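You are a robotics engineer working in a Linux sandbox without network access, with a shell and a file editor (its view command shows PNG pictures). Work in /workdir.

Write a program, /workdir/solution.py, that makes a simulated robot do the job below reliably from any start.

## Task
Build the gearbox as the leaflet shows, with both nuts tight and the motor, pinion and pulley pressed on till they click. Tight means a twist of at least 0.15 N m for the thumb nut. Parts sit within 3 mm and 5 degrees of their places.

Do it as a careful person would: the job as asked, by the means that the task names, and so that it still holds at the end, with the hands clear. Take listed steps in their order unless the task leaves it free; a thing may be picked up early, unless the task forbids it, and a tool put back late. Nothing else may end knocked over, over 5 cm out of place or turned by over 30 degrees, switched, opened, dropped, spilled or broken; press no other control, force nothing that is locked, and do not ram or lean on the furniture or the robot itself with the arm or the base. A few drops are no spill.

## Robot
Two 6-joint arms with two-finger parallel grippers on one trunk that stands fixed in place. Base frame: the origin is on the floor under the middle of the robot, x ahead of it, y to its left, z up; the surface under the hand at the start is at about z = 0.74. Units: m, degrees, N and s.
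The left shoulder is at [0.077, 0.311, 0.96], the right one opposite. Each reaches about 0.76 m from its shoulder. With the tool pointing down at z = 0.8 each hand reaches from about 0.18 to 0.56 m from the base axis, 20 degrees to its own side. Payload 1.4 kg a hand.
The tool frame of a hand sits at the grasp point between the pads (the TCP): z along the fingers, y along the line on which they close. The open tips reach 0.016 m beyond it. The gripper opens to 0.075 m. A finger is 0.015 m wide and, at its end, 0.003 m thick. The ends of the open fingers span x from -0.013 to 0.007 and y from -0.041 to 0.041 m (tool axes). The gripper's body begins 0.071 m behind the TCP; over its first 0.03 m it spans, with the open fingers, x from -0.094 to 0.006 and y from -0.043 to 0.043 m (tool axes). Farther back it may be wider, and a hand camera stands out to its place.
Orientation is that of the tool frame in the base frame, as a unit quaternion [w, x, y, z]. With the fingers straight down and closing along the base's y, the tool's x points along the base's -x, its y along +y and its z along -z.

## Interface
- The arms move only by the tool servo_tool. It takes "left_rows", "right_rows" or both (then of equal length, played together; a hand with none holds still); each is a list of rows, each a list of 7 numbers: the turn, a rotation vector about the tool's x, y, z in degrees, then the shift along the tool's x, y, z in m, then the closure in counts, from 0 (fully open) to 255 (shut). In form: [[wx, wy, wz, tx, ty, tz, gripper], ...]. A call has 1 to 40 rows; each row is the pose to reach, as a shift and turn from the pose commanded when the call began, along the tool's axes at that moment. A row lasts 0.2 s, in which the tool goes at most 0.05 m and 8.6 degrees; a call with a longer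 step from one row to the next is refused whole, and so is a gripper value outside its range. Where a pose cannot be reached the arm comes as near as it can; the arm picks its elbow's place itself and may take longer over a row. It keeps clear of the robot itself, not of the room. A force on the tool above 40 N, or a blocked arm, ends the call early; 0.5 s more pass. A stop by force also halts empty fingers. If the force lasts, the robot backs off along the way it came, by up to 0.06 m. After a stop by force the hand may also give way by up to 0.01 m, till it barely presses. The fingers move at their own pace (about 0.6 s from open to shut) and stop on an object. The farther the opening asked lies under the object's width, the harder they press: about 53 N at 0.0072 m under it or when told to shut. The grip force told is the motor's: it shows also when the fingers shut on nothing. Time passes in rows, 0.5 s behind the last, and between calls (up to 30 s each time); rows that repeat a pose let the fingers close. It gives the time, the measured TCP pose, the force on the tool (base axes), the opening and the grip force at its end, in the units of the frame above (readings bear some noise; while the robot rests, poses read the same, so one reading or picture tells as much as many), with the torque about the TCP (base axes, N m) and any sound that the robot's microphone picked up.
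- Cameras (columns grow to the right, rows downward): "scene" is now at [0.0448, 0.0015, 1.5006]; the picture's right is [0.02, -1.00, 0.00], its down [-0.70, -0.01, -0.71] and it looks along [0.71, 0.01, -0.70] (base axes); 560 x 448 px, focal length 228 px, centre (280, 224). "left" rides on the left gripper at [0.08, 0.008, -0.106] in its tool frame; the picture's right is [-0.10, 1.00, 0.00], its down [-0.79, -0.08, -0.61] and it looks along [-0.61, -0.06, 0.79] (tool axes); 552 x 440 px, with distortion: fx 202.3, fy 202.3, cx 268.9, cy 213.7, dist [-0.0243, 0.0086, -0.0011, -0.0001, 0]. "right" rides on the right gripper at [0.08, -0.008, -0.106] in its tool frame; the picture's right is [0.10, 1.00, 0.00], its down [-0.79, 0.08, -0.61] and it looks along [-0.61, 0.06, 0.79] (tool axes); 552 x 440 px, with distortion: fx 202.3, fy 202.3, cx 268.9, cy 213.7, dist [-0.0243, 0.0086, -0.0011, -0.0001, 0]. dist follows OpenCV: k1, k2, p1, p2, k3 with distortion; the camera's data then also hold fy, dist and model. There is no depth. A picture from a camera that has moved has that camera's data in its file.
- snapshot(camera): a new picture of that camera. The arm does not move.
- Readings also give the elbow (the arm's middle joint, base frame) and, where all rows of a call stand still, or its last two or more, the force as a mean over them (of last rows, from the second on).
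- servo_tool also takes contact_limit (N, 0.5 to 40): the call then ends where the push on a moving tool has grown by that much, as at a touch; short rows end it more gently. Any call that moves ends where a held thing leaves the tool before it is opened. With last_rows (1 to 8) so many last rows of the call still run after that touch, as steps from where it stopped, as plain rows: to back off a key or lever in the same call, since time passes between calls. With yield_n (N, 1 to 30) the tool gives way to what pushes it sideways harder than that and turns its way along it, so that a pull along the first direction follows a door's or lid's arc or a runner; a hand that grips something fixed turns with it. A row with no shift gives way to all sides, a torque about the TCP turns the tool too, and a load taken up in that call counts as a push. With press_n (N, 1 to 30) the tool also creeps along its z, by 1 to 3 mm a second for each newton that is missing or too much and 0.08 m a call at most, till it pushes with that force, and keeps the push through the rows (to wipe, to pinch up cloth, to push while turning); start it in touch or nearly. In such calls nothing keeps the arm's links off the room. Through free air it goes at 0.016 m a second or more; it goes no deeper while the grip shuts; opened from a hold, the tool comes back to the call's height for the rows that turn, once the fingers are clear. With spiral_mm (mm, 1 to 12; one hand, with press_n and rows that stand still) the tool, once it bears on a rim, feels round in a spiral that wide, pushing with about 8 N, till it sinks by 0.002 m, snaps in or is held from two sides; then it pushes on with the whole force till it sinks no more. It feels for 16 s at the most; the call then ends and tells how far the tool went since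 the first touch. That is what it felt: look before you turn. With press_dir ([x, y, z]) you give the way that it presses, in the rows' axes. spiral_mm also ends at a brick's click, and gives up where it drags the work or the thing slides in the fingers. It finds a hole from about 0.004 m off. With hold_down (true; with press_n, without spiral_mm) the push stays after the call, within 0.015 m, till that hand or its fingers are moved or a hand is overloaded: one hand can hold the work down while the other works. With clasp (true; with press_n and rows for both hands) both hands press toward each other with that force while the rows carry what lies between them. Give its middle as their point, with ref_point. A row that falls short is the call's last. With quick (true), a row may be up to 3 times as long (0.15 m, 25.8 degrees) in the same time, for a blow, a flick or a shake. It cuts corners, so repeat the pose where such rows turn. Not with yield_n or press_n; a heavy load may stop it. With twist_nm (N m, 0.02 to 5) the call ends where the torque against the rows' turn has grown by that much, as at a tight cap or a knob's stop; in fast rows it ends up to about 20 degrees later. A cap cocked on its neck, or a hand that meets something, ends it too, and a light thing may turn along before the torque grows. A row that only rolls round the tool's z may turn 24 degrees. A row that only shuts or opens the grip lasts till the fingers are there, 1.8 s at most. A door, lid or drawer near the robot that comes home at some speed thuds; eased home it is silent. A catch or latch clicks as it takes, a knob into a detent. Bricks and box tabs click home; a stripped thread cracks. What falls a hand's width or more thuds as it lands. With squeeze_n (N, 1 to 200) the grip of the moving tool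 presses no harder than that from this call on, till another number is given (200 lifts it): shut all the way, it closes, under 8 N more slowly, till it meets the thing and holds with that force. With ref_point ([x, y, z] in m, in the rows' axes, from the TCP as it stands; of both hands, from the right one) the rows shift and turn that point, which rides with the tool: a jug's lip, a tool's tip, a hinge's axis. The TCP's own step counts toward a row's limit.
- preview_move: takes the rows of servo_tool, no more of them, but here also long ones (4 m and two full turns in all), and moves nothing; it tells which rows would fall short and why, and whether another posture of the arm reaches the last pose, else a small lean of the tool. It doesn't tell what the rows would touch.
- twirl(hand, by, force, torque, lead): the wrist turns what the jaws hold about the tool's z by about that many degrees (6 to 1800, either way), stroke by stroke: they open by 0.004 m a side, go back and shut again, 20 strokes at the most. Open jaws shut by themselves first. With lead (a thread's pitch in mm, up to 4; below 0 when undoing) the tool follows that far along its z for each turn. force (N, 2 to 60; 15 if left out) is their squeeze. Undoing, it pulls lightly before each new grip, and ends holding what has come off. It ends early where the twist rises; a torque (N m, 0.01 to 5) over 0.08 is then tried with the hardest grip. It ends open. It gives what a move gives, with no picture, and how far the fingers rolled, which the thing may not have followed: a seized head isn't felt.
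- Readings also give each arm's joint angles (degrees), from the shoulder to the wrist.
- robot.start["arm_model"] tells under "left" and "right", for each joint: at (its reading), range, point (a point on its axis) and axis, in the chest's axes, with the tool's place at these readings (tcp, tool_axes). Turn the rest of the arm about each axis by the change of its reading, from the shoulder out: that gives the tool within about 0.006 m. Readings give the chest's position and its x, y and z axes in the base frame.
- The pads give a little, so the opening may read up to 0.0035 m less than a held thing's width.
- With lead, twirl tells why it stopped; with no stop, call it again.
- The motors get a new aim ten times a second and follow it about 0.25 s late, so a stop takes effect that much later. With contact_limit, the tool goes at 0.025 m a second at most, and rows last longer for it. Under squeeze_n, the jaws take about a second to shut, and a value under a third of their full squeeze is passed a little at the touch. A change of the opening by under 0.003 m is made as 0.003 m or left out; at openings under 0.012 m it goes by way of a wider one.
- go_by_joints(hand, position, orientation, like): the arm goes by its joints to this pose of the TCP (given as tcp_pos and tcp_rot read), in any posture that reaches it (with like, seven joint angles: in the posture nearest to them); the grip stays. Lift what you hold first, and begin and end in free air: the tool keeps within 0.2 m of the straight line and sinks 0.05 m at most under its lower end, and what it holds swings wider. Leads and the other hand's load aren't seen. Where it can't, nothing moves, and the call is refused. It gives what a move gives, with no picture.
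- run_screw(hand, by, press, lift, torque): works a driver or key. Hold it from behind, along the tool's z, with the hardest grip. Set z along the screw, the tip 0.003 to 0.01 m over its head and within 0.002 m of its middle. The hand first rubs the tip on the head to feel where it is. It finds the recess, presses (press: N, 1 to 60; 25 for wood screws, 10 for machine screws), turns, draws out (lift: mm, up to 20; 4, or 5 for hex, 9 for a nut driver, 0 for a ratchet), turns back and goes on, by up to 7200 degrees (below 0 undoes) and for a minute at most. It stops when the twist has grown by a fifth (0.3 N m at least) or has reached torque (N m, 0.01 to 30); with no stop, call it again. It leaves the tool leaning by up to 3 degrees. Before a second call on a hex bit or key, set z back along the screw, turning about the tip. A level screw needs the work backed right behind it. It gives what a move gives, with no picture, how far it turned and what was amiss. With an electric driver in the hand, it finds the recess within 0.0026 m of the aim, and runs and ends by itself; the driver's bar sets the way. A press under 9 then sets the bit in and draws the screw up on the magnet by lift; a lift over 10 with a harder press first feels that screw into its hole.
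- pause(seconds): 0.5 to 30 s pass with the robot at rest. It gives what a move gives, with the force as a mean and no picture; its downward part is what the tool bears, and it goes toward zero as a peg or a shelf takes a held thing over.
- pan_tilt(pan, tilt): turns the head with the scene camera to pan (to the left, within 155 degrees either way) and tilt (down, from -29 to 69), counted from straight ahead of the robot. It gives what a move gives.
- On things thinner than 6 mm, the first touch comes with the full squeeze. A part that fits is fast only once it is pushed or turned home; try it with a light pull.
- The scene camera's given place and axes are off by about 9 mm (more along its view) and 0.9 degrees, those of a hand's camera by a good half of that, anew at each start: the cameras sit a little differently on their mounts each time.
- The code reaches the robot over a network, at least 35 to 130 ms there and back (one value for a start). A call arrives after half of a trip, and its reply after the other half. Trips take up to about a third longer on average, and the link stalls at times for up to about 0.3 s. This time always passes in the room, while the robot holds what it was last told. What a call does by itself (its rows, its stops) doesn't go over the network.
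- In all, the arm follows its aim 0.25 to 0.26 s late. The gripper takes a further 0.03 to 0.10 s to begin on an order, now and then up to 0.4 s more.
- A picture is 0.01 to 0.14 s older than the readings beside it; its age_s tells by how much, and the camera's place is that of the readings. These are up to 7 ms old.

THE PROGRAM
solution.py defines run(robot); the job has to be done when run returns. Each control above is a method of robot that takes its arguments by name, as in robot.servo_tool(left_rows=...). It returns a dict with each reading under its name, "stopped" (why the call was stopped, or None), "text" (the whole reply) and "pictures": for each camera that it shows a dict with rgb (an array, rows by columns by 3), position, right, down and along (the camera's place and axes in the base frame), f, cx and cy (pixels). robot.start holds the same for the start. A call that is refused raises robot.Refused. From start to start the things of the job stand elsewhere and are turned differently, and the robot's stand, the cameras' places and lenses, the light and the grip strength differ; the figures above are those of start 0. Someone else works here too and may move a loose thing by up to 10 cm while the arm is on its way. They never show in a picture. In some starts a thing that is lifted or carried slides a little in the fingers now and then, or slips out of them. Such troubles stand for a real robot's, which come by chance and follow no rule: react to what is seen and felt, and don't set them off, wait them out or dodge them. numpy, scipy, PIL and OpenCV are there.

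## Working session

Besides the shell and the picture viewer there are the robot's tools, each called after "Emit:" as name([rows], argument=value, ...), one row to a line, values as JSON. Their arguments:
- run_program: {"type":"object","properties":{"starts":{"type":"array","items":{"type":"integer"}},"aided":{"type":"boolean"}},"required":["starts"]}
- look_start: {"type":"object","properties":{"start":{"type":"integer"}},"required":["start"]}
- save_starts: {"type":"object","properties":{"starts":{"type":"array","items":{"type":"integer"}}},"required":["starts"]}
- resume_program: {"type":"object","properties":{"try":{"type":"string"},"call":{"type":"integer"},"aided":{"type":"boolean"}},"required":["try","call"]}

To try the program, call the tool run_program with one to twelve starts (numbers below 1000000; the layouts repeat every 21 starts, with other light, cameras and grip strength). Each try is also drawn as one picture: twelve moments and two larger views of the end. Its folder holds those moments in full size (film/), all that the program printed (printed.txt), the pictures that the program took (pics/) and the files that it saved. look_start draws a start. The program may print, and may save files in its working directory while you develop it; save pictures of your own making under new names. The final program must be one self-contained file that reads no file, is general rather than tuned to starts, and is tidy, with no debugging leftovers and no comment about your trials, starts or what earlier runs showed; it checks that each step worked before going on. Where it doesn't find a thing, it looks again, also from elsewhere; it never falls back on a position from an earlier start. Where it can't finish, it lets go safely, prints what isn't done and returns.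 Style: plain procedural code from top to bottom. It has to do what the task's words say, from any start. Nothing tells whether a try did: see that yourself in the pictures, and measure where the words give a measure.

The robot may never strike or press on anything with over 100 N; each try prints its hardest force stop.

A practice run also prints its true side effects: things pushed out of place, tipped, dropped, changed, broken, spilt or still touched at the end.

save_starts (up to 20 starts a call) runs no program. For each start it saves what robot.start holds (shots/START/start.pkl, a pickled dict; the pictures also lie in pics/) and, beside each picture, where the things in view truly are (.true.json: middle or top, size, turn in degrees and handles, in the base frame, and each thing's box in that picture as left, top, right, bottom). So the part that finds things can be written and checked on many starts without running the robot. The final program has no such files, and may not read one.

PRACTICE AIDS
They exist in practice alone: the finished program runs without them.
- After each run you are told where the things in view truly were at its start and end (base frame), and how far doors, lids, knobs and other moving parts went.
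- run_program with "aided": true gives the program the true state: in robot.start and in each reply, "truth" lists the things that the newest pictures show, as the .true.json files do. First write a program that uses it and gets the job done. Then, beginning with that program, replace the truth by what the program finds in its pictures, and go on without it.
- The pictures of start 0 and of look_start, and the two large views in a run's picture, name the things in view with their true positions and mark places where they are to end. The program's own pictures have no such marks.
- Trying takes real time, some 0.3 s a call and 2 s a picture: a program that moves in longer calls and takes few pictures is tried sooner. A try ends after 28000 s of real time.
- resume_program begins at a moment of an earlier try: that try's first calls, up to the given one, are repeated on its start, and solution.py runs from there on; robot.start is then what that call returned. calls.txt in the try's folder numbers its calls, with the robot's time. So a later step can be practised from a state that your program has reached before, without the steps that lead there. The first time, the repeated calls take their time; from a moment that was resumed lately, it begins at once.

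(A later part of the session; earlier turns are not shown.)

```bash
cd /workdir; cat src/d_motion.py src/e_search.py
```

```text
# ---------------------------------------------------------------- moving

class Failure(Exception):
    """A step that did not work out."""


job = dict(clicked=False)
DRAG = np.radians([0.3, 0.8, 0.7, 0.5, 0.35, 0.25])
FASTEST = np.radians([7, 7, 8, 12, 12, 12])
STIFFNESS = np.array([80, 80, 80, 10, 10, 10])


def call(name, **arguments):
    try:
        reply = getattr(job["robot"], name)(**arguments)
    except job["robot"].Refused as refusal:
        raise Failure(f"{name} was refused ({refusal})") from refusal
    for hand in HANDS:
        read_arm(hand, reply)
    job["reply"] = reply
    job["clicked"] |= "snap" in str(reply.get("heard"))
    return reply


def take_picture(camera):
    return job["robot"].snapshot(camera=camera)["pictures"][camera]


def tool_at(place, heading, tilt, lean=0):
    """A tool pose: fingers down, tilted towards the heading and leant round it."""
    rotation = Rotation.from_euler("ZXY", (heading, lean, 180 - tilt), degrees=True)
    return pose(place, rotation.as_matrix())


def lifted(place, height):
    return pose(UP * height) @ place


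def drawn_back(tool, distance):
    """Like lifted, but in the plane of the pads."""
    return pose(distance * unit(UP - tool[2, 1] * tool[:3, 1])) @ tool


def angles_for(hand, goal, near=None):
    """The joint readings at which the tool truly stands at a bench pose, and the miss."""
    near = arms[hand]["angles"] if near is None else near
    errors = joint_errors(hand)
    angles, miss = backward(hand, where(None, "base") @ goal, near + errors)
    return angles - errors, miss


def jump(hand, goal):
    """Goes by the joints to a pose in the base frame; the aim is known exactly after it."""
    arm = arms[hand]
    angles = backward(hand, goal, arm["angles"])[0]
    call("go_by_joints", hand=hand, position=(goal[:3, 3] / 1000).tolist(),
         orientation=np.roll(Rotation.from_matrix(goal[:3, :3]).as_quat(), 1).tolist(),
         like=np.degrees(np.insert(angles, 2, 0)).tolist())
    arm.update(aim=angles, adrift=False)


def between(start, end, share):
    rotation = turn(share * turn_vector(end @ inverse(start))) @ start[:3, :3]
    return pose(start[:3, 3] + share * (end[:3, 3] - start[:3, 3]), rotation)


def row_count(start, end, step, degrees):
    return max(np.linalg.norm(end[:3, 3] - start[:3, 3]) / step,
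               np.degrees(np.linalg.norm(turn_vector(end @ inverse(start)))) / degrees)


def play(hand, aims, **options):
    """Sends joint aims as rows. Returns whether they all ran."""
    arm, stride = arms[hand], 3 if options.get("quick") else 1
    poses = [forward(hand, arm["aim"])[0]]
    for aim in aims:
        start, end = poses[-1], forward(hand, aim)[0]
        count = int(row_count(start, end, 48, 8.3) / stride) + 1
        poses += [between(start, end, (i + 1) / count) for i in range(count)]
    closure = float(np.clip(255 * (1 - arm["opening"] / 75), 0, 255))
    for first in range(0, len(poses) - 1, 40):
        steps = [inverse(poses[first]) @ place for place in poses[first + 1:first + 41]]
        rows = [[*np.degrees(turn_vector(s)).tolist(), *(s[:3, 3] / 1000).tolist(), closure]
                for s in steps]
        reply = call("servo_tool", **{hand + "_rows": rows}, **options)
        ran = not reply["stopped"] and "out of reach" not in reply["text"]
        arm.update(aim=aims[-1] if ran else arm["angles"], adrift=arm["adrift"] or not ran)
        for name in load_of(hand):
            if arm["gap"] < 0.6 * arm["held gap"] or "left the tool" in str(reply["stopped"]):
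                lose(name)
                raise Failure(f"the {name} has slipped out")
        if not ran:
            return False
    return True


def led(hand, path, gain=6):
    """Aims that lead a joint path by the friction's dead band, in each joint's direction."""
    arm, aims = arms[hand], []
    lead = arm["aim"] - arm["angles"]
    for before, angles in zip([arm["angles"]] + path, path):
        lead = np.clip(lead + gain * (angles - before), *arm["drag"])
        aims.append(angles + lead)
    return aims


def learn_drag(hand, before, planned):
    """Joints that have just moved show where their dead band ends."""
    arm = arms[hand]
    lead, moved = arm["aim"] - arm["angles"], arm["angles"] - before
    for side, sign in enumerate((-1, 1)):
        edge = arm["drag"][side]
        slid = (sign * moved > np.radians(0.15)) & (np.abs(planned - edge) < 0.1 * DRAG)
        edge += 0.4 * np.clip(lead - edge, -DRAG, DRAG) * (slid | (sign * (lead - edge) > 0))
    middle, half = arm["drag"].mean(0), np.diff(arm["drag"], axis=0)[0] / 2
    half = np.clip(half, 0.6 * DRAG, 1.8 * DRAG)
    arm["drag"] = np.array([middle - half, middle + half])


def strain(hand, angles, point, newtons):
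    """The lead that makes the soft joints press down at a bench point.

    A hard push is slanted along the fingers, which spares the weak wrist."""
    base = where(None, "base")
    tool, twists = forward(hand, angles + joint_errors(hand))
    for slant in np.linspace(0, 0.36, 7):
        force = newtons / 1000 * (slant * unit(tool[:3, 2] * (1, 1, 0)) - base[:3, 2])
        lead = np.r_[force, np.cross(carried(base, point), force)] @ twists / STIFFNESS
        if np.abs(lead[3:]).max() < np.radians(8.5):
            break
    return lead


def within_limits(hand, angles):
    low, high = arms[hand]["limits"].T
    return np.clip(angles, low + 0.04, high - 0.04)


def joint_path(hand, waypoints, step):
    """Joint readings along straight stretches through bench poses, easing in and out."""
    path, start = [arms[hand]["angles"]] * 4, where(hand)
    for goal in waypoints:
        count = int(row_count(start, goal, step, step / 4.5)) + 1
        for number in range(count):
            angles = angles_for(hand, between(start, goal, (number + 1) / count), path[-1])[0]
            pieces = int(np.abs((angles - path[-1]) / FASTEST).max()) + 1
            path += list(np.linspace(path[-1], angles, pieces + 1)[1:])
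        start = goal
    path = within_limits(hand, path + path[-1:] * 4)
    return [np.average(path[i:i + 5], 0, (1, 2, 3, 2, 1)) for i in range(len(path) - 4)]


def move(hand, *waypoints, step=30):
    """Moves through free air."""
    arm = arms[hand]
    path = joint_path(hand, waypoints, step)
    aims = led(hand, path)
    before = ([arm["angles"]] + path)[max(0, len(path) - 4)]
    if not play(hand, aims):
        raise Failure(f"the {hand} arm was stopped ({job['reply']['stopped']})")
    if not arm["adrift"]:
        learn_drag(hand, before, aims[-1] - path[-1])


def set_opening(hand, opening, **options):
    arms[hand]["opening"] = opening
    play(hand, [arms[hand]["aim"]] * 2, **options)


# ---------------------------------------------------------------- finding things

def find_board():
    """Places the robot on the bench by the green board in the head camera's picture."""
    for pan, tilt in ((0, 50), (30, 50), (-30, 50), (0, 65), (0, 30)):
        call("pan_tilt", pan=pan, tilt=tilt)
        picture = take_picture("scene")
        view, eye = make_view("scene", picture), camera_pose(picture)
        set_up_camera("scene", "base", eye, 1.8)
        green = cv2.morphologyEx(view["green"].astype(np.uint8), cv2.MORPH_OPEN, np.ones((3, 3)))
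        count, labels, stats, _ = cv2.connectedComponentsWithStats(green)
        for label in sorted(range(1, count), key=lambda i: -stats[i, cv2.CC_STAT_AREA])[:4]:
            sight = rays(view, eye, np.argwhere(labels == label)[:, ::-1] * 1.0)
            spots = eye[:3, 3] + sight * ((765 - eye[2, 3]) / np.minimum(sight[:, 2:], -0.05))
            middle, sides, angle = cv2.minAreaRect(spots[:, :2].astype(np.float32))
            if abs(max(sides) - 600) > 70 or abs(min(sides) - 290) > 50:
                continue
            heading = (angle + (90 if sides[0] > sides[1] else 0) + 90) % 180 - 90
            bench = pose((*middle, 765)) @ yawed(heading)
            set_frame("base", None, inverse(bench), spread((15, 15, 6), (0.2, 0.2, 1.5)))
            fit(view)
            if agreement([view], "board")[0] > 0.4:
                return
    raise Failure("the board is not to be seen")


def explain(view):
    """Notes how far the known things let the eye see, and how well they account for each pixel."""
    solids, size, tint = scenery(ARM_FRAMES) + view["hands"], view["green"].shape, view["tint"]
    pixels = np.argwhere(np.ones((size[0] // 2, size[1] // 2)))[:, ::-1] * 2.0 + 0.5
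    depth, hit, _ = cast(view["eye"][:3, 3], rays(view, view["eye"], pixels), solids, 0.5)
    view["depth"], hit = (a.reshape(size[0] // 2, -1).repeat(2, 0).repeat(2, 1) for a in (depth, hit))
    stuffs = np.array([shape["stuff"] for _, _, shape in solids] + ["room"])
    view["open"] = ~np.isin(stuffs, ("room", "finger", "hand", "lens"))[hit]
    shaded = view["green"] & (likeness(tint, "teal", 1) < 0.3)
    view["explained"] = np.maximum(likeness(tint, "board", 1), shaded * np.clip(2 + 2 * tint[..., 2], 0, 1))
    for stuff in set(stuffs) & set(COLOURS) - {"board"}:
        own = cv2.dilate((stuffs == stuff)[hit].astype(np.uint8), np.ones((5, 5))) > 0
        fits = likeness(tint[own], stuff, 0) + likeness(tint[own], stuff, 1)
        view["explained"][own] = np.maximum(view["explained"][own], np.minimum(2 * fits, 1))
    view["gains"] = {}


def gain_map(view, stuff, top):
    """How much better a stuff accounts for each pixel than the known things do."""
    if (stuff, top) not in view["gains"]:
        alike = np.minimum(1.5 * likeness(view["tint"], stuff, top), 1)
        view["gains"][stuff, top] = (alike - view["explained"]) / (alike + view["explained"] + 0.2)
    return view["gains"][stuff, top]


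def skin(name, rest, sight):
    """Evenly spread points on the side of a part that is in sight, the stuff and face at each,
    and the area that they cover."""
    right = unit(np.cross(sight, UP))
    plane = np.array([right, np.cross(sight, right)])
    outline = carried(rest, corners_of(name)) @ plane.T
    rows, sides = 21 if name == "bridge" else 11, np.ptp(outline, axis=0)
    marks = (np.argwhere(np.ones((rows, rows))) + 0.5) / rows
    origin = -2000 * sight
    directions = unit((outline.min(0) + marks * sides) @ plane - origin)
    depth, hit, normal = cast(origin, directions, [(name, rest, shape) for shape in SHAPES[name]], -0.7)
    met = np.flatnonzero(hit >= 0)
    faces = [(SHAPES[name][hit[i]]["stuff"], int(normal[i, 2] > 0.7)) for i in met]
    return origin + directions[met] * depth[met, None], faces, sides.prod() * len(met) / rows ** 2


def pixels_of(view, points):
    """The rows and columns at which bench points fall, and whether they would show there."""
    pixels = project(view, view["eye"], points)
    shown = in_picture(view, pixels, 2)
    column, row = np.moveaxis(np.where(shown[..., None], pixels + 0.5, 0).astype(int), -1, 0)
    shown &= view["depth"][row, column] > np.linalg.norm(points - view["eye"][:3, 3], axis=-1) - 12
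    return row, column, shown & view["open"][row, column]


def scores(views, name, rest, spots):
    """How much better the pictures are explained by the part resting at each spot."""
    gain, shows = np.zeros((2, len(spots)))
    for view in views:
        sights = spots - view["eye"][:3, 3]
        near = np.minimum(220 / np.linalg.norm(sights, axis=1), 2) ** 2
        kinds, kind = np.unique((unit(sights) * 3).round(), axis=0, return_inverse=True)
        for own in (kind == number for number in range(len(kinds))):
            sight = unit(sights[own].mean(0) + 1e-6)
            local, faces, area = skin(name, rest, sight)
            size = area / skin(name, pose(), sight)[2] if tipping_of(rest) > 1 else 1
            row, column, shown = pixels_of(view, spots[own, None] + local)
            better = [gain_map(view, *face)[row[:, i], column[:, i]] for i, face in enumerate(faces)]
            gain[own] += near[own] * size * (np.transpose(better) * shown).mean(1)
            shows[own] += near[own] * shown.mean(1)
    return gain / (shows + 0.2)


def grid(middle, half_x, half_y, step):
    x, y = np.mgrid[-half_x:half_x + 0.1:step, -half_y:half_y + 0.1:step]
    return np.c_[x.ravel(), y.ravel(), 0 * x.ravel()] + middle


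def ground(name):
    """Places for a part on the board and on top of what is known to stand on it."""
    sky = 1e5 * UP
    directions = unit(grid((0, 0, 0), 144, 298, 4) - sky)
    spots = sky + directions * cast(sky, directions, obstacles())[0][:, None]
    if name == "bridge":
        heights = spots[:, 2].reshape(73, -1)
        spots[:, 2] = cv2.dilate(heights * (heights < 11), np.ones((7, 51))).ravel()
    return spots


def search(views, name, spots, rest, yaws):
    """The score and the pose of the likeliest place for a part that rests in a given way."""
    corners = carried(rest, corners_of(name))
    hints = np.zeros(len(spots))
    for view in views:
        best = np.max([gain_map(view, shape["stuff"], top) for shape in SHAPES[name] for top in (0, 1)], 0)
        row, column, shown = pixels_of(view, spots + UP * (corners[:, 2].max() - 3))
        hints += shown * cv2.dilate(np.maximum(cv2.blur(best, (3, 3)), 0), np.ones((5, 5)))[row, column]
    spots = spots[np.argsort(-hints)[:np.clip((hints > 0.1).sum(), 1, 2500 if name == "bridge" else 600)]]
    step = 4
    while step >= 1:
        table = np.array([scores(views, name, yawed(yaw) @ rest, spots) for yaw in yaws])
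        i, j = np.unravel_index(table.argmax(), table.shape)
        found = table[i, j], pose(spots[j]) @ yawed(yaws[i]) @ rest
        step /= 2
        spots = grid(spots[j], 2 * step, 2 * step, step)
        if len(yaws) > 1:
            yaws = yaws[i] + (yaws[1] - yaws[0]) / 2 * np.arange(-1, 2)
    return found


def seek(views, name, spots, rests):
    """Scores and poses of the likeliest places for a part, one for each way to rest, the best first."""
    part, found = PARTS[name], []
    for view in views:
        explain(view)
    for degrees in rests:
        yaws = np.arange(0, 360, 20) if degrees % 180 else [0]
        if degrees == 0:
            yaws = {"bridge": np.arange(-84, 85, 6), "motor": np.arange(-90, 90, 30)}.get(name, yaws)
        rest = resting(name, turn((np.radians(degrees), 0, 0)))
        found.append(search(views, name, spots, rest, yaws))
        if degrees == 90 and name not in EITHER_WAY:
            about_face = heading_of(found[-1][1] @ inverse(rest)) + np.array([160, 180, 200])
            found.append(search(views, name, spots, rest, about_face))
    if part["tried"]:
        heights = np.arange(part["entry"] - part["seat"] + 1)[:, None]
        score, place = search(views, name, seat_of(name)[:3, 3] + heights * UP, yawed(90 * (name == "motor")), [0])
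        found.append((1.2 * score, place))
    note('   seek', name, [('%.2f' % s, int(tipping_of(p)), middle_of(name, p).round().tolist()) for s, p in found])
    return sorted(found, key=lambda pair: -pair[0])


def put_in_mind(name, place):
    """Enters a part that was found into the filter."""
    if tipping_of(place) > 1:
        sigmas = spread((2.5, 2.5, 1), (3, 3, 10))
    elif name == "bridge":
        sigmas = spread((2.5, 2.5, 1.5), (1.5 * PARTS[name]["tried"], 0, 2))
    else:
        sigmas = spread((2.5, 2.5, 1.5 * (place[2, 3] > 1)), (0, 0, 15 * (name == "motor")))
    set_frame(name, None, place, sigmas, SHAPES[name])


def try_place(views, name, place):
    """Fits a part's edges in earlier pictures, beginning at a guess. Returns the share that shows."""
    put_in_mind(name, place)
    views = [dict(view, frame="earlier camera") for view in views]
    for view in views:
        set_frame("earlier camera", None, view["eye"], spread(0.3, 0.1))
        fit(view, earlier=True)
    return agreement(views, name)[0]
```

```bash
cd /workdir; cat src/f_plan.py src/g_skills.py
```

```text
# ---------------------------------------------------------------- planning

def hand_solids(hand, tool, opening):
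    solids = [(hand, tool, shape) for shape in frames[hand]["solids"]]
    for side in (-1, 1):
        place = tool @ pose((0, side * opening / 2, 0))
        solids += [(hand, place, shape) for shape in frames[hand, side]["solids"]]
    return solids


def part_solids(name, place):
    return [(name, place, shape) for shape in SHAPES[name]]


def solids_at(hand, tool):
    """The hand and what it holds, with the tool at a pose."""
    solids = hand_solids(hand, tool, max(arms[hand]["gap"], arms[hand]["opening"]))
    for name in load_of(hand):
        solids += part_solids(name, tool @ frames[name]["local"])
    return solids


def gap_between(place, shape, other_place, other):
    points = carried(inverse(other_place) @ place, shape["ribs"])
    return (points @ other["planes"][:, :3].T + other["planes"][:, 3]).max(1).min()


def clearance(moving, still, enough=10.0):
    """The least distance between two sets of solids, up to what is enough."""
    middles = np.array([carried(place, shape["middle"]) for _, place, shape in still])
    radii = np.array([shape["radius"] for _, _, shape in still])
    for _, place, shape in moving:
        apart = (carried(inverse(place), middles) @ shape["planes"][:, :3].T
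                 + shape["planes"][:, 3]).max(1) - radii
        for i in np.flatnonzero(apart < enough):
            enough = min(enough, gap_between(place, shape, *still[i][1:]),
                         gap_between(*still[i][1:], place, shape))
    return enough


def clear_of(moving, still, distance):
    return clearance(moving, still, distance) >= distance


def above_board(solids):
    return [solid for solid in solids if solid[2]["stuff"] not in ("board", "label")]


def posture(hand, tool):
    return angles_for(hand, tool, np.radians([0, 30, 80, 35, 90, 0]))


def ease(hand, tool):
    """How many degrees the arm stays from its joints' ends and from full stretch at a pose."""
    angles, miss = posture(hand, tool)
    low, high = arms[hand]["limits"].T
    margins = np.degrees(np.minimum(angles - low, high - angles))
    return -90 if miss > 0.5 else min(margins[ELBOW] - 5, 4 * (margins.min() - 6))


def tool_with(point, place, heading, tilt, lean=0):
    """The tool's pose that has one of its points at a place."""
    return tool_at(place, heading, tilt, lean) @ pose(-point)


def grip_pose(name, heading, tilt):
    """The tool's pose on an upright part, with the fingertips just short of its axis."""
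    return tool_with(TIP, carried(yawed(heading), (-1.5, 0, PARTS[name]["low"])), heading, tilt)


def worth(hand, tool, opening, around):
    """How good a gripping pose is by its room and its reach."""
    reach = min(ease(hand, tool), ease(hand, lifted(tool, 40)))
    if reach <= 5:
        return -np.inf
    room = clearance(hand_solids(hand, tool, opening), around, 5)
    twist = abs(heading_of(tool) + SIDE[hand] * 25)
    return room + min(room, 2) + 3 * min(room, 0) + min(reach, 52) / 8 + min(reach, 35) / 10 - twist / 40


def sweep_of(hand, name, tilt):
    """The headings from which and to which a hand can turn a nut."""
    headings = [heading for heading in range(-90, 91, 5)
                if ease(hand, seat_of(name) @ grip_pose(name, heading, tilt)) > 25]
    return max(headings, default=0), min(headings, default=0)


def best_of(plans, least):
    value, plan = max(plans, key=lambda pair: pair[0])
    note('   plan value %.1f' % value)
    return plan if value > least else None


def plan_bridge_grip():
    """The bar is taken across its width, with the hand leaning as far as reach and room need."""
    plans, around = [], above_board(obstacles("bridge"))
    for hand in HANDS:
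        for lean in (0, 5, 10, 14, 20):
            uneven = 11 * np.sin(np.radians(lean))
            low = max(PARTS["bridge"]["low"], 0.4 + uneven - where("bridge")[2, 3])
            grip = tool_with(TIP, (0, 0, low), -90 * SIDE[hand], 45, lean * SIDE[hand])
            tool = standing("bridge") @ grip
            reach, room = ease(hand, tool), clearance(hand_solids(hand, tool, 32), around, 2)
            value = min(reach, 35) - lean / 10 + 5 * room if reach > 0 and low + uneven < 4.4 else -np.inf
            plans.append((value, dict(hand=hand, grip=grip, set_down=grip, put=-90 * SIDE[hand],
                                      opening=32, above=40)))
    return best_of(plans, -20)


def plan_grip(name):
    """The hand, its grip on an upright part, and its heading at the seat.

    The motor is taken by its flats, which squares it up between the pads."""
    if name == "bridge":
        return plan_bridge_grip()
    part, here, around, plans = PARTS[name], standing(name), above_board(obstacles(name)), []
    for hand in HANDS:
        fetches = puts = SIDE[hand] * np.arange(-100, 61, 10)
        if name == "motor":
            fetches, puts = (0, 180), (-90, 90)
        for tilt in (26, 31, 36, 42, 48):
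            at_start, fetch = max((worth(hand, here @ grip_pose(name, heading, tilt), part["width"] + 16, around),
                                   heading) for heading in fetches)
            at_seat, put = max((worth(hand, seat_of(name) @ grip_pose(name, heading, tilt), part["width"] + 5, around),
                                heading) for heading in puts)
            value = at_start + at_seat - tilt / (3 if part.get("pressed") else 5)
            if name in NUTS:
                value -= np.diff(sweep_of(hand, name, tilt))[0] / 15
            plans.append((value, dict(hand=hand, grip=grip_pose(name, fetch, tilt), put=put, tilt=tilt,
                                      set_down=grip_pose(name, put, tilt), opening=part["width"] + 16,
                                      above=height_of(name) - part["low"] + 15)))
    return best_of(plans, -12)


def plan_rescue(name):
    """A grip on a part that lies badly, from which the wrist can turn it as far upright as may be."""
    place, around, plans = where(name), above_board(obstacles()), []
    corners, tipped = carried(place, corners_of(name)), tipping_of(place)
    gripped = min(SHAPES[name], key=lambda shape: abs(2 * shape["half"][1] - PARTS[name]["width"]))
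    pad = carried(place, gripped["middle"])
    pad[2] = max(pad[2], corners[:, 2].min() + 9)
    bearing, lying = np.degrees(np.arctan2(place[1, 2], place[0, 2])), 20 < tipped < 160
    either_way = name in EITHER_WAY or not lying
    for away in range(0, 360, 90 if 45 < tipped < 135 else 15):
        closing = yawed(bearing + away)[:3, 1]
        extent = (carried(place, gripped["corners"]) - pad) @ closing
        askew, top_ahead = lying * abs(np.sin(np.radians(away))), abs(away - 180) > 90
        if askew > 0.9:
            extent = (corners - pad) @ closing
        opening = min(np.ptp(extent) + 15, 75)
        for tilt in (52, 42, 30, 15, 0, -20, -35):
            turns = (55 - tilt) * (top_ahead or either_way), (42 + tilt) * (not top_ahead or either_way)
            gain = min(max(turns), tipped) * (1 - askew) - 30 * askew
            tool = tool_with(PAD, pad + closing * (extent.max() + extent.min()) / 2, bearing + away, tilt)
            for hand in HANDS:
                value = worth(hand, tool, opening, around) + gain / 10 - abs(tilt - 25) / 40
                plans.append((value, dict(hand=hand, grip=inverse(standing(name)) @ tool, opening=opening,
                                          above=np.ptp(corners[:, 2]) + 15)))
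    return best_of(plans, -20)


def ways_to_put(hand, name):
    """Tool poses in which a held part touches the ground, those that leave it most upright first."""
    tool, local, choices = where(hand), frames[name]["local"], []
    for degrees in range(-111, 112, 3):
        rotation = (yawed(-heading_of(tool)) @ tool)[:3, :3] @ turn((0, np.radians(degrees), 0))
        tipped = tipping_of(rotation @ local[:3, :3])
        tipped = min(tipped, 180 - tipped) if name in EITHER_WAY else tipped
        place = resting(name, rotation @ local[:3, :3]) @ inverse(local)
        stays = tipped < steady_angle(name) or min(abs(tipped - rest) for rest in RESTS[name]) < 5
        if (stays or name.endswith("gear")) and clear_of(hand_solids(hand, place, 20), obstacles()[:1], 1.2):
            choices.append((max(tipped, 4) + abs(degrees) / 50, place))
    return [place for _, place in sorted(choices, key=lambda pair: pair[0])]


def plan_put_down(hand, name):
    """A tool pose that sets a held part down on a free spot before its seat.

    A part that cannot be stood up yet is laid with its top to the robot, for the next grip."""
    local, around = frames[name]["local"], above_board(obstacles())
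    spots = [spot for spot in grid((0, 0, 0), 100, 240, 40) if spot[0] < -50 or abs(spot[1]) > 130]
    for place in ways_to_put(hand, name):
        choices = []
        for heading in SIDE[hand] * np.arange(-150, 91, 15):
            for spot in spots:
                tool = pose(spot) @ yawed(heading) @ place
                away = np.hypot(3 * (spot[0] + 100), spot[1] - 0.7 * PARTS[name]["y"])
                choices.append((away / 50 + 5 * (tool @ local)[0, 2] + abs(heading) / 90, tool))
        for _, tool in sorted(choices, key=lambda pair: pair[0])[:250]:
            if (ease(hand, tool) > 25 and ease(hand, lifted(tool, 50)) > 15
                    and clear_of(part_solids(name, tool @ local), around, 25)
                    and clear_of(hand_solids(hand, tool, 60), around, 8)):
                return tool
    raise Failure(f"there is no room to put the {name} down")


def eye_at(hand, eye, heading, tilt):
    return tool_with(frames[hand + " camera"]["local"][:3, 3], eye, heading, tilt)


def plan_peek(target, bearing):
    """A hand and a pose from which its camera sees a point from near by."""
    around = obstacles()
    for rise in (70, 90, 115):
        eye = target + carried(yawed(bearing), (-rise, 0, rise))
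        for hand in sorted(HANDS, key=lambda hand: -SIDE[hand] * eye[1]):
            for tilt in (30, 42):
                tool = eye_at(hand, eye, bearing, tilt)
                if ease(hand, tool) > 15 and clear_of(hand_solids(hand, tool, 75), around, 18):
                    return hand, tool
    return None


def plan_watch(hand, name):
    """A pose from which a hand's camera will see the other hand bring a part onto its pin."""
    part, worker, side = PARTS[name], OTHER[hand], -SIDE[hand]
    entry = lifted(seat_of(name), part["entry"] - part["seat"])
    target = carried(entry, (0, SIDE[hand] * PILLAR if name == "bridge" else 0, 0))
    around, working, choices = obstacles(), [], []
    for place in (seat_of(name), lifted(entry, 25)):
        working += hand_solids(worker, place @ arms[worker]["set_down"], part["width"] + 10)
        working += part_solids(name, place)
    for bearing in range(10, 91, 10):
        apart = abs(side * bearing - arms[worker]["put"])
        for distance in (150, 180, 210, 250):
            for rise in (40, 70, 100):
                for aside in (-45, -32, -18, 0, 20):
                    cost = distance / 30 + abs(min(apart, 110) - 70) / 12 + rise / 40 + abs(aside + 25) / 40
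                    choices.append((cost, bearing, distance, rise, aside))
    for _, bearing, distance, rise, aside in sorted(choices):
        eye = target + carried(yawed(side * bearing), (-distance, 0, rise))
        tool = eye_at(hand, eye, side * (bearing + aside), 42)
        solids = hand_solids(hand, tool, 75)
        sight = unit(target + [(0, 0, 0), (0, 0, 15), (12, 0, 5), (-12, 0, 5), (0, 12, 5), (0, -12, 5)] - eye)
        if (np.isinf(cast(eye, sight, solids)[0]).all() and clear_of(solids, working, 28)
                and clear_of(solids, around, 18) and ease(hand, tool) > 5):
            return tool
    return None


# ---------------------------------------------------------------- looking and travelling

def look(hand):
    """Takes a picture with a hand's camera and corrects the filter by it.

    A picture that does not fit, as when the arm still sways, is taken again under more doubt.
    The first one has to fit the fingers too, as it tells how the camera sits on the hand."""
    fingers = () if arms[hand]["aligned"] else ((hand, -1), (hand, 1))
    for degrees in (0.02, 0.02, 0.5, 1):
        view, memory = make_view(hand, take_picture(hand)), remembered()
        doubt(hand, np.repeat([0, np.radians(degrees)], 6))
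        before, slopes = relative(hand, None)
        expected = slopes @ belief["covariance"] @ slopes.T + np.diag(spread(0.3, 0.05) ** 2)
        fit(view, coarse_step(view, fingers) if fingers or degrees == 1 else None)
        change = difference(where(hand), before)
        view["sound"] = (agreement([view], "board", "plate")[0] > 0.45
                         and change @ np.linalg.solve(expected, change) < 4.5 ** 2
                         and all(agreement([view], name)[0] > 0.5 for name in fingers))
        if view["sound"]:
            arms[hand]["aligned"] = True
            break
        note('   look failed', hand, degrees, agreement([view], "board", "plate"), [agreement([view], name) for name in fingers], change[:3], np.sqrt(change @ np.linalg.solve(expected, change)))
        recall(memory)
        call("pause", seconds=0.5)
    view["eye"] = where(view["frame"])
    view["hands"] = [(name, place, dict(shape, stuff=shape["stuff"].replace("finger", "hand")))
                     for name, place, shape in scenery() if name in ARM_FRAMES]
    note_misses(hand, view)
    return view


def sound_looks(*hands):
    return [view for view in map(look, hands) if view["sound"]]


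def confirm(name, sigmas, *hands):
    """Looks whether a part is where it is thought to be, or off by about the sigmas.

    Gives 1 if the pictures bear out its place, -1 if they speak against it, else 0."""
    views = sound_looks(*hands)
    if not views:
        raise Failure("the pictures do not match the bench")
    share, count = agreement(views, name)
    if count < 10:
        return 0
    if share < 0.7:
        memory = remembered()
        nudge(likeliest_step(views, name, sigmas))
        doubt(name, sigmas / 4)
        for view in views:
            fit(view)
        note('   refit', hands, name, '%.2f' % share, count, np.round(agreement(views, name), 2), frames[name]["local"][:3, 3] - memory[0][name]["local"][:3, 3])
        if agreement(views, name)[0] > max(0.55, share + 0.2):
            return 1
        recall(memory)
    return 1 if share > 0.42 else -1


def on_side(hand, x, y, z, heading, tilt):
    """A tool pose that is given for the left hand and mirrored for the right."""
    return tool_at((x, SIDE[hand] * y, z), SIDE[hand] * heading, tilt)


def crossing(hand, start, goal):
    """Poses from one to another: on a straight line if the joints allow it, else by the joints."""
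    shares = np.linspace(0, 1, int(row_count(start, goal, 29, 6.5)) + 2)
    line = [between(start, goal, share) for share in shares]
    if all(ease(hand, tool) > -10 for tool in line):
        return line
    first, last = (within_limits(hand, posture(hand, tool)[0]) + joint_errors(hand) for tool in (start, goal))
    return [where("base") @ forward(hand, first + share * (last - first))[0] for share in shares]


def route(hand, goal):
    """Waypoints up, across as low as is safe, and down to a pose."""
    start, other = where(hand), solids_at(OTHER[hand], where(OTHER[hand]))
    around = obstacles() + other
    for extra in range(0, 100, 12):
        height = max(start[2, 3], goal[2, 3] + 8) + extra
        across = crossing(hand, lifted(start, height - start[2, 3]), lifted(goal, height - goal[2, 3]))
        if (all(clear_of(solids_at(hand, tool), around, 14) for tool in across)
                and all(clear_of(solids_at(hand, between(across[-1], goal, share)), other, 14)
                        for share in (0.5, 1))):
            return *across, goal
    return None


def regain_aim(hand):
    """After a stop the arm's aim is unknown; a short move by the joints sets it anew."""
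    if arms[hand]["adrift"]:
        play(hand, led(hand, joint_path(hand, [lifted(where(hand), 12)], 10)))
        with suppress(Failure):
            jump(hand, lifted(forward(hand, arms[hand]["angles"])[0], 15))


def travel(hand, goal, make_way=True):
    """Goes to a pose; the other hand, if it is empty, gets out of the way."""
    regain_aim(hand)
    waypoints = route(hand, goal)
    if waypoints is None and make_way and not load_of(OTHER[hand]):
        park(OTHER[hand])
        waypoints = route(hand, goal)
    if waypoints is None:
        raise Failure(f"the way of the {hand} hand is blocked")
    move(hand, *waypoints)


def park(hand):
    travel(hand, on_side(hand, -170, 330, 140, -25, 25), False)


def settle(hand, goal, above, across, upright, tries):
    """Comes down to a pose again and again, each time aiming off by the last miss.

    Friction repeats itself only when every joint arrives from the same side."""
    arm, point = arms[hand], frames[load_of(hand)[0]]["local"] if load_of(hand) else pose(TIP)
    angles = angles_for(hand, goal)[0]
    rise = angles_for(hand, above)[0] - angles
    away = rise + 2.2 * DRAG * np.sign(rise)
    edge = np.where(rise > 0, *arm["drag"])
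    lead = arm["aim"] - arm["angles"]
    aim = angles + np.where(np.abs(lead - edge) < 0.6 * DRAG, lead, edge)
    for attempt in range(tries):
        miss = difference(goal @ point, where(hand) @ point)
        note('   settle', miss[:3], np.degrees(miss[3:]))
        if np.hypot(*miss[:2]) < across and abs(miss[2]) < upright and np.linalg.norm(miss[3:]) < 0.04:
            return
        if not play(hand, [aim + share * away for share in (1, 1, 0.5, 0.2, 0)]):
            raise Failure(f"the {hand} arm was stopped ({job['reply']['stopped']})")
        aim = aim + (angles - arm["angles"]) * (1 if attempt < 1 else 0.7)


def lower(hand, depth):
    """Goes on down from a settled pose, with the joints' lead unchanged."""
    arm, start = arms[hand], where(hand)
    depths = np.linspace(0, depth, int(abs(depth) / 2) + 2)[1:]
    play(hand, [arm["aim"] + angles_for(hand, lifted(start, -d))[0] - arm["angles"] for d in depths])


# Poses from which the board is searched: x, y, z, heading and tilt.
LOOKOUTS = [(-130, 190, 130, -10, 22), (25, 170, 125, 25, 30), (-20, 170, 130, -55, 28),
            (-130, 90, 130, 15, 15), (60, 110, 125, -75, 35), (-60, 130, 150, 50, 20)]

# Large parts are sought first, so that a small one is not taken for a piece of a large one.
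SEARCH_ORDER = ("bridge", "red gear", "blue gear", "yellow gear", "pulley", "white gear",
                "first nut", "first sleeve", "second nut", "second sleeve", "motor", "pinion",
                "long spacer", "short spacer")


def inspect(name, earlier_views=()):
    """Looks from near by and from several sides at a part, to see just where and how it rests."""
    middle, views = middle_of(name, where(name)), []
    for bearing in (-70, 70, 0, -35, 35):
        target = middle - (0, bearing * (name == "bridge"), 0)
        peek = plan_peek(target, bearing) if len(views) < 3 else None
        if peek:
            arms[peek[0]]["opening"] = 75
            travel(*peek)
            views += sound_looks(peek[0])
    views += earlier_views
    if not views:
        return
    lose(name)
    spots, memory = ground(name), remembered()
    found = seek(views, name, spots[np.hypot(*(spots - middle).T[:2]) < 45], RESTS[name])
    choices = [(0.45, memory)]
    for score, place in found:
        turns = range(0, 180, 30) if name == "motor" and tipping_of(place) < 1 else [0]
        for degrees in turns if score > found[0][0] - 0.15 else ():
            share = try_place(views[:4], name, place @ yawed(degrees))
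            note('   try', name, '%.2f %.2f' % (score, share), 'tip %.0f yaw %.0f' % (tipping_of(where(name)), heading_of(where(name))), middle_of(name, where(name)), truth(name))
            choices.append((score + 0.6 * share, remembered()))
            recall(memory)
    recall(max(choices, key=lambda pair: pair[0])[1])
    note('inspect', name, len(views), known(name), middle_of(name, where(name)), 'tip %.0f yaw %.0f' % (tipping_of(where(name)), heading_of(where(name))), truth(name))


def survey(undisturbed=False):
    """Seeks the parts whose places are not known, from more places as long as one is missing."""
    views = []
    for number, lookout in enumerate(LOOKOUTS):
        for hand in HANDS:
            arms[hand]["opening"] = 75
            travel(hand, on_side(hand, *lookout))
            views += sound_looks(hand)
        for name in [name for name in SEARCH_ORDER if number and not known(name)]:
            score, place = seek(views, name, ground(name), (0,) if undisturbed else RESTS[name])[0]
            if score > (0.27 if undisturbed and number < 3 and name != "motor" else 0.15):
                put_in_mind(name, place)
                if not undisturbed:
                    inspect(name, views[::-1])
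        if all(map(known, PARTS)):
            return
```

```bash
cd /workdir; cat src/h_parts.py src/i_run.py; cat dev/s13.py dev/st.py dev/build.sh
```

```text
# ---------------------------------------------------------------- handling parts

MOVED = spread((6, 6, 0), 0)
SLID = spread((4, 0.3, 4), (0.5, 10, 0.5))


def take_hold(hand, name):
    """Tells the filter that the part now rides between the pads."""
    arms[hand]["held gap"], place = arms[hand]["gap"], where(name)
    if name == "bridge" or tipped_over(name):
        attach(name, hand)
        doubt(name, spread((1, 2, 1), 2))
        return
    frames[name].update(parent=None, local=place @ yawed(heading_of(where(hand)) - heading_of(place)))
    attach(name, hand)
    local = frames[name]["local"]
    doubt(name, spread((0.4, 2, 0.4), (2, 1, 2)))
    axis = unit(local[:3, 2] * (1, 0, 1))
    square = pose(local[:3, 3] * (1, 0, 1), turn(np.cross(local[:3, 2], axis)) @ local[:3, :3])
    constrain(name, hand, square, spread((np.inf, 0.15, np.inf), (0.4, np.inf, 0.4)))


def tool_over(hand, name, height):
    """The tool's pose that holds a part upright over its seat, with its foot at a height."""
    goal = lifted(seat_of(name), height - PARTS[name]["seat"])
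    return goal @ yawed(0 if name == "bridge" else arms[hand]["put"]) @ inverse(frames[name]["local"])


def foot_height(name):
    """The height of the highest point of a part's underside."""
    corners = corners_of(name)
    return carried(where(name, "plate"), corners[corners[:, 2] == 0])[:, 2].max()


def on_its_pin(name):
    return np.hypot(*offset_of(name)[:2]) < 3.5 and foot_height(name) < PARTS[name]["entry"] - 2.5


def seated(name):
    return on_its_pin(name) and foot_height(name) < PARTS[name]["seat"] + 1.8


def go_and_watch(hand):
    """Sends a hand to its watching pose, if it is not there and the way is free."""
    goal = arms[hand]["watch"]
    arms[hand]["opening"] = 75
    note('   watch', None if goal is None else (goal[:3, 3], heading_of(goal)))
    if goal is not None and row_count(where(hand), goal, 25, 10) > 1 and route(hand, goal):
        travel(hand, goal, False)
        look(hand)


def let_go(hand):
    arm = arms[hand]
    for name in load_of(hand):
        attach(name, None)
        doubt(name, spread((0.5, 0.5, 2), 1))
    set_opening(hand, arm["gap"] + 10)
    move(hand, drawn_back(where(hand), min(arm["above"] + 3, 35)), step=10)


def fetch(name, plan):
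    """Takes hold of a part as planned, and returns the hand."""
    if plan is None:
        raise Failure(f"there is no way to take hold of the {name}")
    hand, grip, above, to_fit = plan["hand"], plan["grip"], plan["above"], "put" in plan
    note('=====', name, hand, 'tilt %.0f' % (180 - tipping_of(grip)), heading_of(grip), plan.get("put"), to_fit)
    arm = arms[hand]
    arm.update(plan)
    travel(hand, drawn_back(standing(name) @ grip, above))
    if to_fit:
        arms[OTHER[hand]]["watch"] = plan_watch(OTHER[hand], name)
        go_and_watch(OTHER[hand])
    for heights in ((above - 7, 0), ()):
        if confirm(name, MOVED, hand) < (1 if heights else 0):
            lose(name)
            raise Failure(f"the {name} is not where it was")
        if heights:
            move(hand, *(drawn_back(standing(name) @ grip, height) for height in heights), step=10)
    goal = standing(name) @ grip
    settle(hand, goal, drawn_back(goal, 6), 2, 1.4, 5)
    if where(hand)[2, 3] > goal[2, 3] + 1.2:
        lower(hand, where(hand)[2, 3] - goal[2, 3])
    note('pick', where(name)[:3, 3], 'off', where(hand)[:3, 3] - (standing(name) @ grip)[:3, 3])
    set_opening(hand, 0, squeeze_n=200)
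    note('gap', arm["gap"], job["reply"][hand + "_finger_force"])
    PARTS[name]["tried"], job["clicked"] = True, False
    too_wide = arm["gap"] - PARTS[name]["width"] + 1.5
    if to_fit and name == "motor" and too_wide > 1.5:
        let_go(hand)
        if too_wide > 4:
            put_in_mind(name, standing(name) @ yawed(90))
        else:
            inspect(name)
        raise Failure("the motor was not caught by its flats")
    if arm["gap"] < 4 or (to_fit and abs(too_wide) > 3.5):
        lose(name)
        raise Failure(f"the fingers missed the {name}")
    take_hold(hand, name)
    return hand


def put_down(hand, name):
    """Sets a held part down on a free spot, turned as far upright as the wrist allows."""
    regain_aim(hand)
    move(hand, lifted(where(hand), 22), step=10)
    goal = plan_put_down(hand, name)
    note('put down', goal[:3, 3], heading_of(goal), 'tilt %.0f' % (180 - tipping_of(goal)), tipping_of(goal @ frames[name]["local"]))
    travel(hand, lifted(goal, 16))
    look(hand)
    settle(hand, lifted(goal, 3), lifted(goal, 9), 3, 1.5, 3)
    lower(hand, where(hand)[2, 3] - goal[2, 3] + 0.5)
    arms[hand]["above"] = 35
    let_go(hand)
    inspect(name)


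def check_hold(hand, name):
    """Sees with both cameras where the part sits in the fingers."""
    doubt(name, SLID / 10)
    seen = confirm(name, SLID, hand, OTHER[hand])
    note_held(hand, name, seen)


def bear_down(hand, name, height, newtons):
    """The aim that presses a part down when its foot is at a height."""
    angles = angles_for(hand, tool_over(hand, name, height))[0]
    return angles + arms[hand]["drag"].mean(0) + strain(hand, angles, seat_of(name)[:3, 3], newtons)


def wiggle(hand, name, radius, degrees):
    """Presses a part lightly on what it rests on and moves it round in small circles."""
    arm, tool, foot = arms[hand], where(hand), where(name)[:3, 3]
    middle = bear_down(hand, name, foot[2] - 1, 3.5)
    aims = []
    for angle in np.arange(12) * np.pi / 3:
        shifted = pose(foot + radius * np.array([np.cos(angle), np.sin(angle), 0]))
        moved = shifted @ yawed(degrees * np.sin(1.5 * angle)) @ pose(-foot) @ tool
        aims.append(middle + angles_for(hand, moved)[0] - arm["angles"])
    play(hand, aims + [middle])
    note_status('wiggle', hand, name)


def enter(hand, name):
    """Carries a part to its pin and threads it on."""
    entry = PARTS[name]["entry"]
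    move(hand, lifted(where(hand), 22), step=10)
    if name == "bridge":
        confirm(name, SLID, hand)
    for _ in range(3):
        travel(hand, tool_over(hand, name, entry + 7))
        go_and_watch(OTHER[hand])
        check_hold(hand, name)
        settle(hand, tool_over(hand, name, entry + 4), tool_over(hand, name, entry + 10), 0.9, 2, 3)
        lower(hand, where(name)[2, 3] - entry + 4)
        note_status('down', hand, name)
        for radius in (1.5, 2, 2.7):
            if on_its_pin(name):
                return
            if radius > 1.5:
                check_hold(hand, name)
            wiggle(hand, name, radius, radius / 2 * (name in ("motor", "bridge")))
        if on_its_pin(name):
            return
    raise Failure(f"the {name} does not go on")


def press(hand, name):
    """Presses a part harder and harder till it clicks. The arm keeps up the last forces only briefly."""
    height = PARTS[name]["seat"]
    for newtons in (9, 14, 19, 24, 31, 38):
        aims = [bear_down(hand, name, height, force) for force in (min(newtons, 22), newtons, newtons)]
        play(hand, aims if newtons > 25 else aims[1:], quick=newtons > 25)
        note_status('press %d' % newtons, hand, name)
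        if job["clicked"]:
            return
        if np.linalg.norm(offset_of(name)) > 6 + newtons / 3:
            play(hand, [bear_down(hand, name, PARTS[name]["entry"] + 10, 0)])
            raise Failure(f"the {name} gives way sideways")


def seat(hand, name):
    """Slides a part down its pin, and presses it home if it has to click."""
    part = PARTS[name]
    heights = np.linspace(where(name)[2, 3], part["seat"], int(abs(offset_of(name)[2]) / 4) + 2)[1:]
    path = [angles_for(hand, tool_over(hand, name, height))[0] for height in heights]
    play(hand, led(hand, path, 2) + [bear_down(hand, name, part["seat"], 3)])
    note_status('seat', hand, name)
    for degrees in (4, 8, 0):
        if part.get("pressed") and not job["clicked"] and offset_of(name)[2] < 4:
            press(hand, name)
        play(hand, [bear_down(hand, name, part["seat"], 0.8)] * 2)
        check_hold(hand, name)
        part["fast"] |= job["clicked"]
        if (part["fast"] if part.get("pressed") else seated(name)) or not degrees:
            return
        wiggle(hand, name, 1, degrees if name.endswith("gear") else 0.5)


def swing(hand, name, tool, heading, newtons=0, **options):
    """Turns a tool pose about a nut's axis to a heading, pressing down along the axis."""
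    axis, path = seat_of(name)[:3, 3], [arms[hand]["angles"]]
    degrees = heading - heading_of(tool)
    for angle in np.linspace(0, degrees, int(abs(degrees) / 7.5) + 2)[1:]:
        path.append(angles_for(hand, pose(axis) @ yawed(angle) @ pose(-axis) @ tool, path[-1])[0])
    forces = newtons * np.minimum(np.arange(len(path) - 1)[::-1] / 3, 1)
    aims = [aim + strain(hand, angles, axis, force)
            for aim, angles, force in zip(led(hand, path[1:]), path[1:], forces)]
    if not play(hand, aims, **options):
        raise Failure(f"the {hand} arm was stopped at the {name}")


def tighten(hand, name, start, end):
    """Turns a nut on in small steps under a hard grip. Returns whether the wrist felt it go tight."""
    set_opening(hand, 0, squeeze_n=50)
    arm, tool, axis = arms[hand], where(hand), seat_of(name)[:3, 3]
    lead, angles = arm["aim"] - arm["angles"], arm["angles"]
    for degrees in range(4, start - end + 1, 4):
        before, angles = angles, angles_for(hand, pose(axis) @ yawed(-degrees) @ pose(-axis) @ tool, angles)[0]
        lead = np.clip(lead + 6 * (angles - before), *arm["drag"])
        if not play(hand, [angles + lead]):
            raise Failure(f"the {hand} arm was stopped at the {name}")
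        note_status('tighten %d head %.1f' % (degrees, heading_of(where(hand))), hand, name)
        if job["reply"][hand + "_moment"][2] > 0.42:
            return True
    return False


def screw_on(hand, name):
    """Runs a nut down stroke by stroke under a light grip, which slips once it is down."""
    part, tilt = PARTS[name], arms[hand]["tilt"]
    park(OTHER[hand])
    start, end = sweep_of(hand, name, tilt)
    swing(hand, name, where(hand), start, 2.5, squeeze_n=14)
    swing(hand, name, where(hand), end, 3.5)
    confirm(name, SLID / 4, hand)
    note_status('first turn %d %d' % (start, end), hand, name)
    if not on_its_pin(name):
        raise Failure(f"the {name} has not caught the thread")
    height = where(name, "plate")[2, 3]
    set_frame(name, "plate", pose((0, part["y"], height)), spread((0.3, 0.3, 1), 0.5))
    for stroke in range(30):
        set_opening(hand, 42)
        if confirm(name, spread((0.5, 0.5, 2), 0), hand) < 0 and not stroke:
            lose(name)
            raise Failure(f"the {name} has come off")
        note('     open', stroke, offset_of(name), truth(name))
        down = offset_of(name)[2] < 0.3 or stroke * (start - end) > 8 * 360
        swing(hand, name, standing(name) @ grip_pose(name, end, tilt), start)
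        if not down:
            set_opening(hand, 0, squeeze_n=14)
            swing(hand, name, where(hand), end, 3.5 if stroke < 3 else 0)
            note_status('turned', hand, name)
        elif tighten(hand, name, start, end):
            part["fast"] = True
            return
        sunk = np.clip(offset_of(name)[2], 0, PITCH * (start - end) / 360)
        frames[name]["local"] = lifted(frames[name]["local"], -sunk)
        doubt(name, spread((0, 0, 0.3), 0))
    raise Failure(f"the {name} does not get tight")


# ---------------------------------------------------------------- the job

def set_up(robot):
    """Starts the filter, finds the board and the parts, and notes the pegs that they stand on."""
    job.update(robot=robot)
    frames["board"] = dict(parent=None, local=pose(), solids=board())
    for name in ("base", "earlier camera", *PARTS):
        set_frame(name, None, pose(), spread(0, 0))
    set_frame("plate", None, pose((-5, 2.5, 0)), spread((1, 1, 0), (0, 0, 0.4)), plate())
    for part in PARTS.values():
        part.update(tried=False, fast=False)
    for hand in HANDS:
        set_up_hand(hand, robot.start)
        arms[hand].update(opening=75, drag=np.array([-DRAG, DRAG]), aligned=False)
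    for hand in HANDS:
        jump(hand, tool_at((330, SIDE[hand] * 400, 1000), 0, 25))
    find_board()
    for hand in HANDS:
        move(hand, on_side(hand, *LOOKOUTS[0]))


def note_pegs():
    """The parts are served on pegs, which stay behind."""
    for name in PARTS:
        if known(name) and name not in ("bridge", "motor"):
            x, y, z = where(name)[:3, 3]
            frames["board"]["solids"].append(prism(circle(2.5, 8) + (x, y), z, min(z + 9, 14), "wood", ""))


def free_hands():
    """Leaves a held part on its pin, or else on a free spot."""
    for hand in HANDS:
        for name in load_of(hand):
            if not on_its_pin(name):
                put_down(hand, name)
        if arms[hand]["opening"] == 0:
            let_go(hand)


def done(name):
    needs_force = PARTS[name].get("pressed") or name in NUTS
    return known(name) and seated(name) and (PARTS[name]["fast"] or not needs_force)


def fit_part(name):
    """One go at a part, from whatever state it is in."""
    free_hands()
    if not known(name):
        survey()
    if not known(name):
        raise Failure(f"the {name} is not to be seen")
    if done(name):
        return
    plan = None if tipped_over(name) else plan_grip(name)
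    if plan is None:
        put_down(fetch(name, plan_rescue(name)), name)
        return
    hand = fetch(name, plan)
    if not on_its_pin(name):
        enter(hand, name)
    if name in NUTS:
        screw_on(hand, name)
    else:
        seat(hand, name)
    let_go(hand)
    seen = confirm(name, spread(2, 3), hand, OTHER[hand])
    note('LEFT', name, seen, offset_of(name), lean_of(name), 'fast', PARTS[name]["fast"], truth(name))
    if seen < 0 and not PARTS[name]["fast"]:
        inspect(name)


def build(name):
    """Fits a part, starting over where a step fails. Returns whether it is done."""
    for _ in range(12):
        try:
            fit_part(name)
            if done(name):
                return True
        except (Failure, ValueError) as failure:
            print(f"At the {name}: {failure}.")
            note('FAILURE', failure, '' if isinstance(failure, Failure) else _tb.format_exc())
    return False


def finish():
    """Lets go of what is held, if need be where it is, and takes the hands away."""
    try:
        free_hands()
    except Failure as failure:
        print(f"At the end: {failure}.")
    for hand in HANDS:
        try:
            if arms[hand]["opening"] == 0:
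                let_go(hand)
            park(hand)
        except Failure as failure:
            print(f"At the end: {failure}.")


def run(robot):
    try:
        set_up(robot)
    except Failure as failure:
        print(f"Nothing is built: {failure}.")
        return
    left_to_do = list(PARTS)
    try:
        survey(undisturbed=True)
        note_pegs()
        inspect("motor")
    except Failure as failure:
        print(f"At the survey: {failure}.")
    while left_to_do and build(left_to_do[0]):
        left_to_do.pop(0)
    finish()
    print("Not done: " + ", ".join(left_to_do) + "." if left_to_do else "The gearbox is built.")
from s3 import *
import s3
off.note=lambda *a:print('   ',*a)
def stress(L,seed):
    rng=np.random.default_rng(seed)
    su=off.set_up_camera
    def f(camera,parent,mount,l):
        su(camera,parent,mount@pose(rng.normal(0,3,3)*(seed>0)*(l==1)),l)
    off.set_up_camera=f;return su
for run in sys.argv[1:]:
  for seed in (0,1,2):
    su=stress(None,seed);views=surveyed(run);off.set_up_camera=su
    print(run,seed,len(views),*['| '+' '.join('%.2f'%agreement([v],n)[0] for n in('board','plate',(v['frame'][:-7],-1),(v['frame'][:-7],1))) for v in views],where('base')[:3,3].round())
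# loads a kept state into the current src
import os;os.environ.setdefault('SRC','a-i')
from off import *
import off
exec(open('/workdir/dev/common.py').read().split('def note_status')[0])
off.truth=truth;off.lean_of=lean_of;off.note=lambda *a:print('  ',*a);off.note_misses=lambda *a:0
_C={}
def load(run,kind,index):
    if run not in _C: _C.clear();_C[run]=pickle.load(open(f'/workdir/runs/{run}/states.pkl','rb'))+(read_log(run),)
    ST,PIC,L=_C[run]
    n,i,a,fr,cov,ar,pa=next(s for s in ST if s[0]==kind and s[1]>=index)
    frames.clear();frames.update({x:dict(y,solids=list(y['solids'])) for x,y in fr.items()});belief['covariance']=cov.copy()
    import copy;arms.clear();arms.update(copy.deepcopy(ar))
    for k in PARTS: PARTS[k].update(tried=pa[k]['tried'],fast=pa[k]['fast'])
    job['reply']=L[i-1][2];job['i']=i
    def tp(c):
        j=next(j for j in range(job['i'],len(L)) if L[j][0]=='snapshot' and L[j][1]['camera']==c);r=L[j][2];job['i']=j+1
        for h in HANDS: read_arm(h,next(L[m][2] for m in range(j,-1,-1) if L[m][0]!='snapshot'))
        job['truth']=r.get('truth',[])
        return dict(r['pictures'][c],rgb=np.array(Image.open(PIC[j]).convert('RGB')))
    off.take_picture=tp;off.call=lambda *a,**k:0
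    return i,a
#!/bin/sh
# build.sh [experiment]
cd /workdir
if [ -n "$1" ]; then cat src/[a-z]_*.py dev/hooks.py dev/common.py dev/$1.py > solution.py; else cat src/[a-z]_*.py > solution.py; fi
python3 -m py_compile solution.py && wc -l solution.py
```

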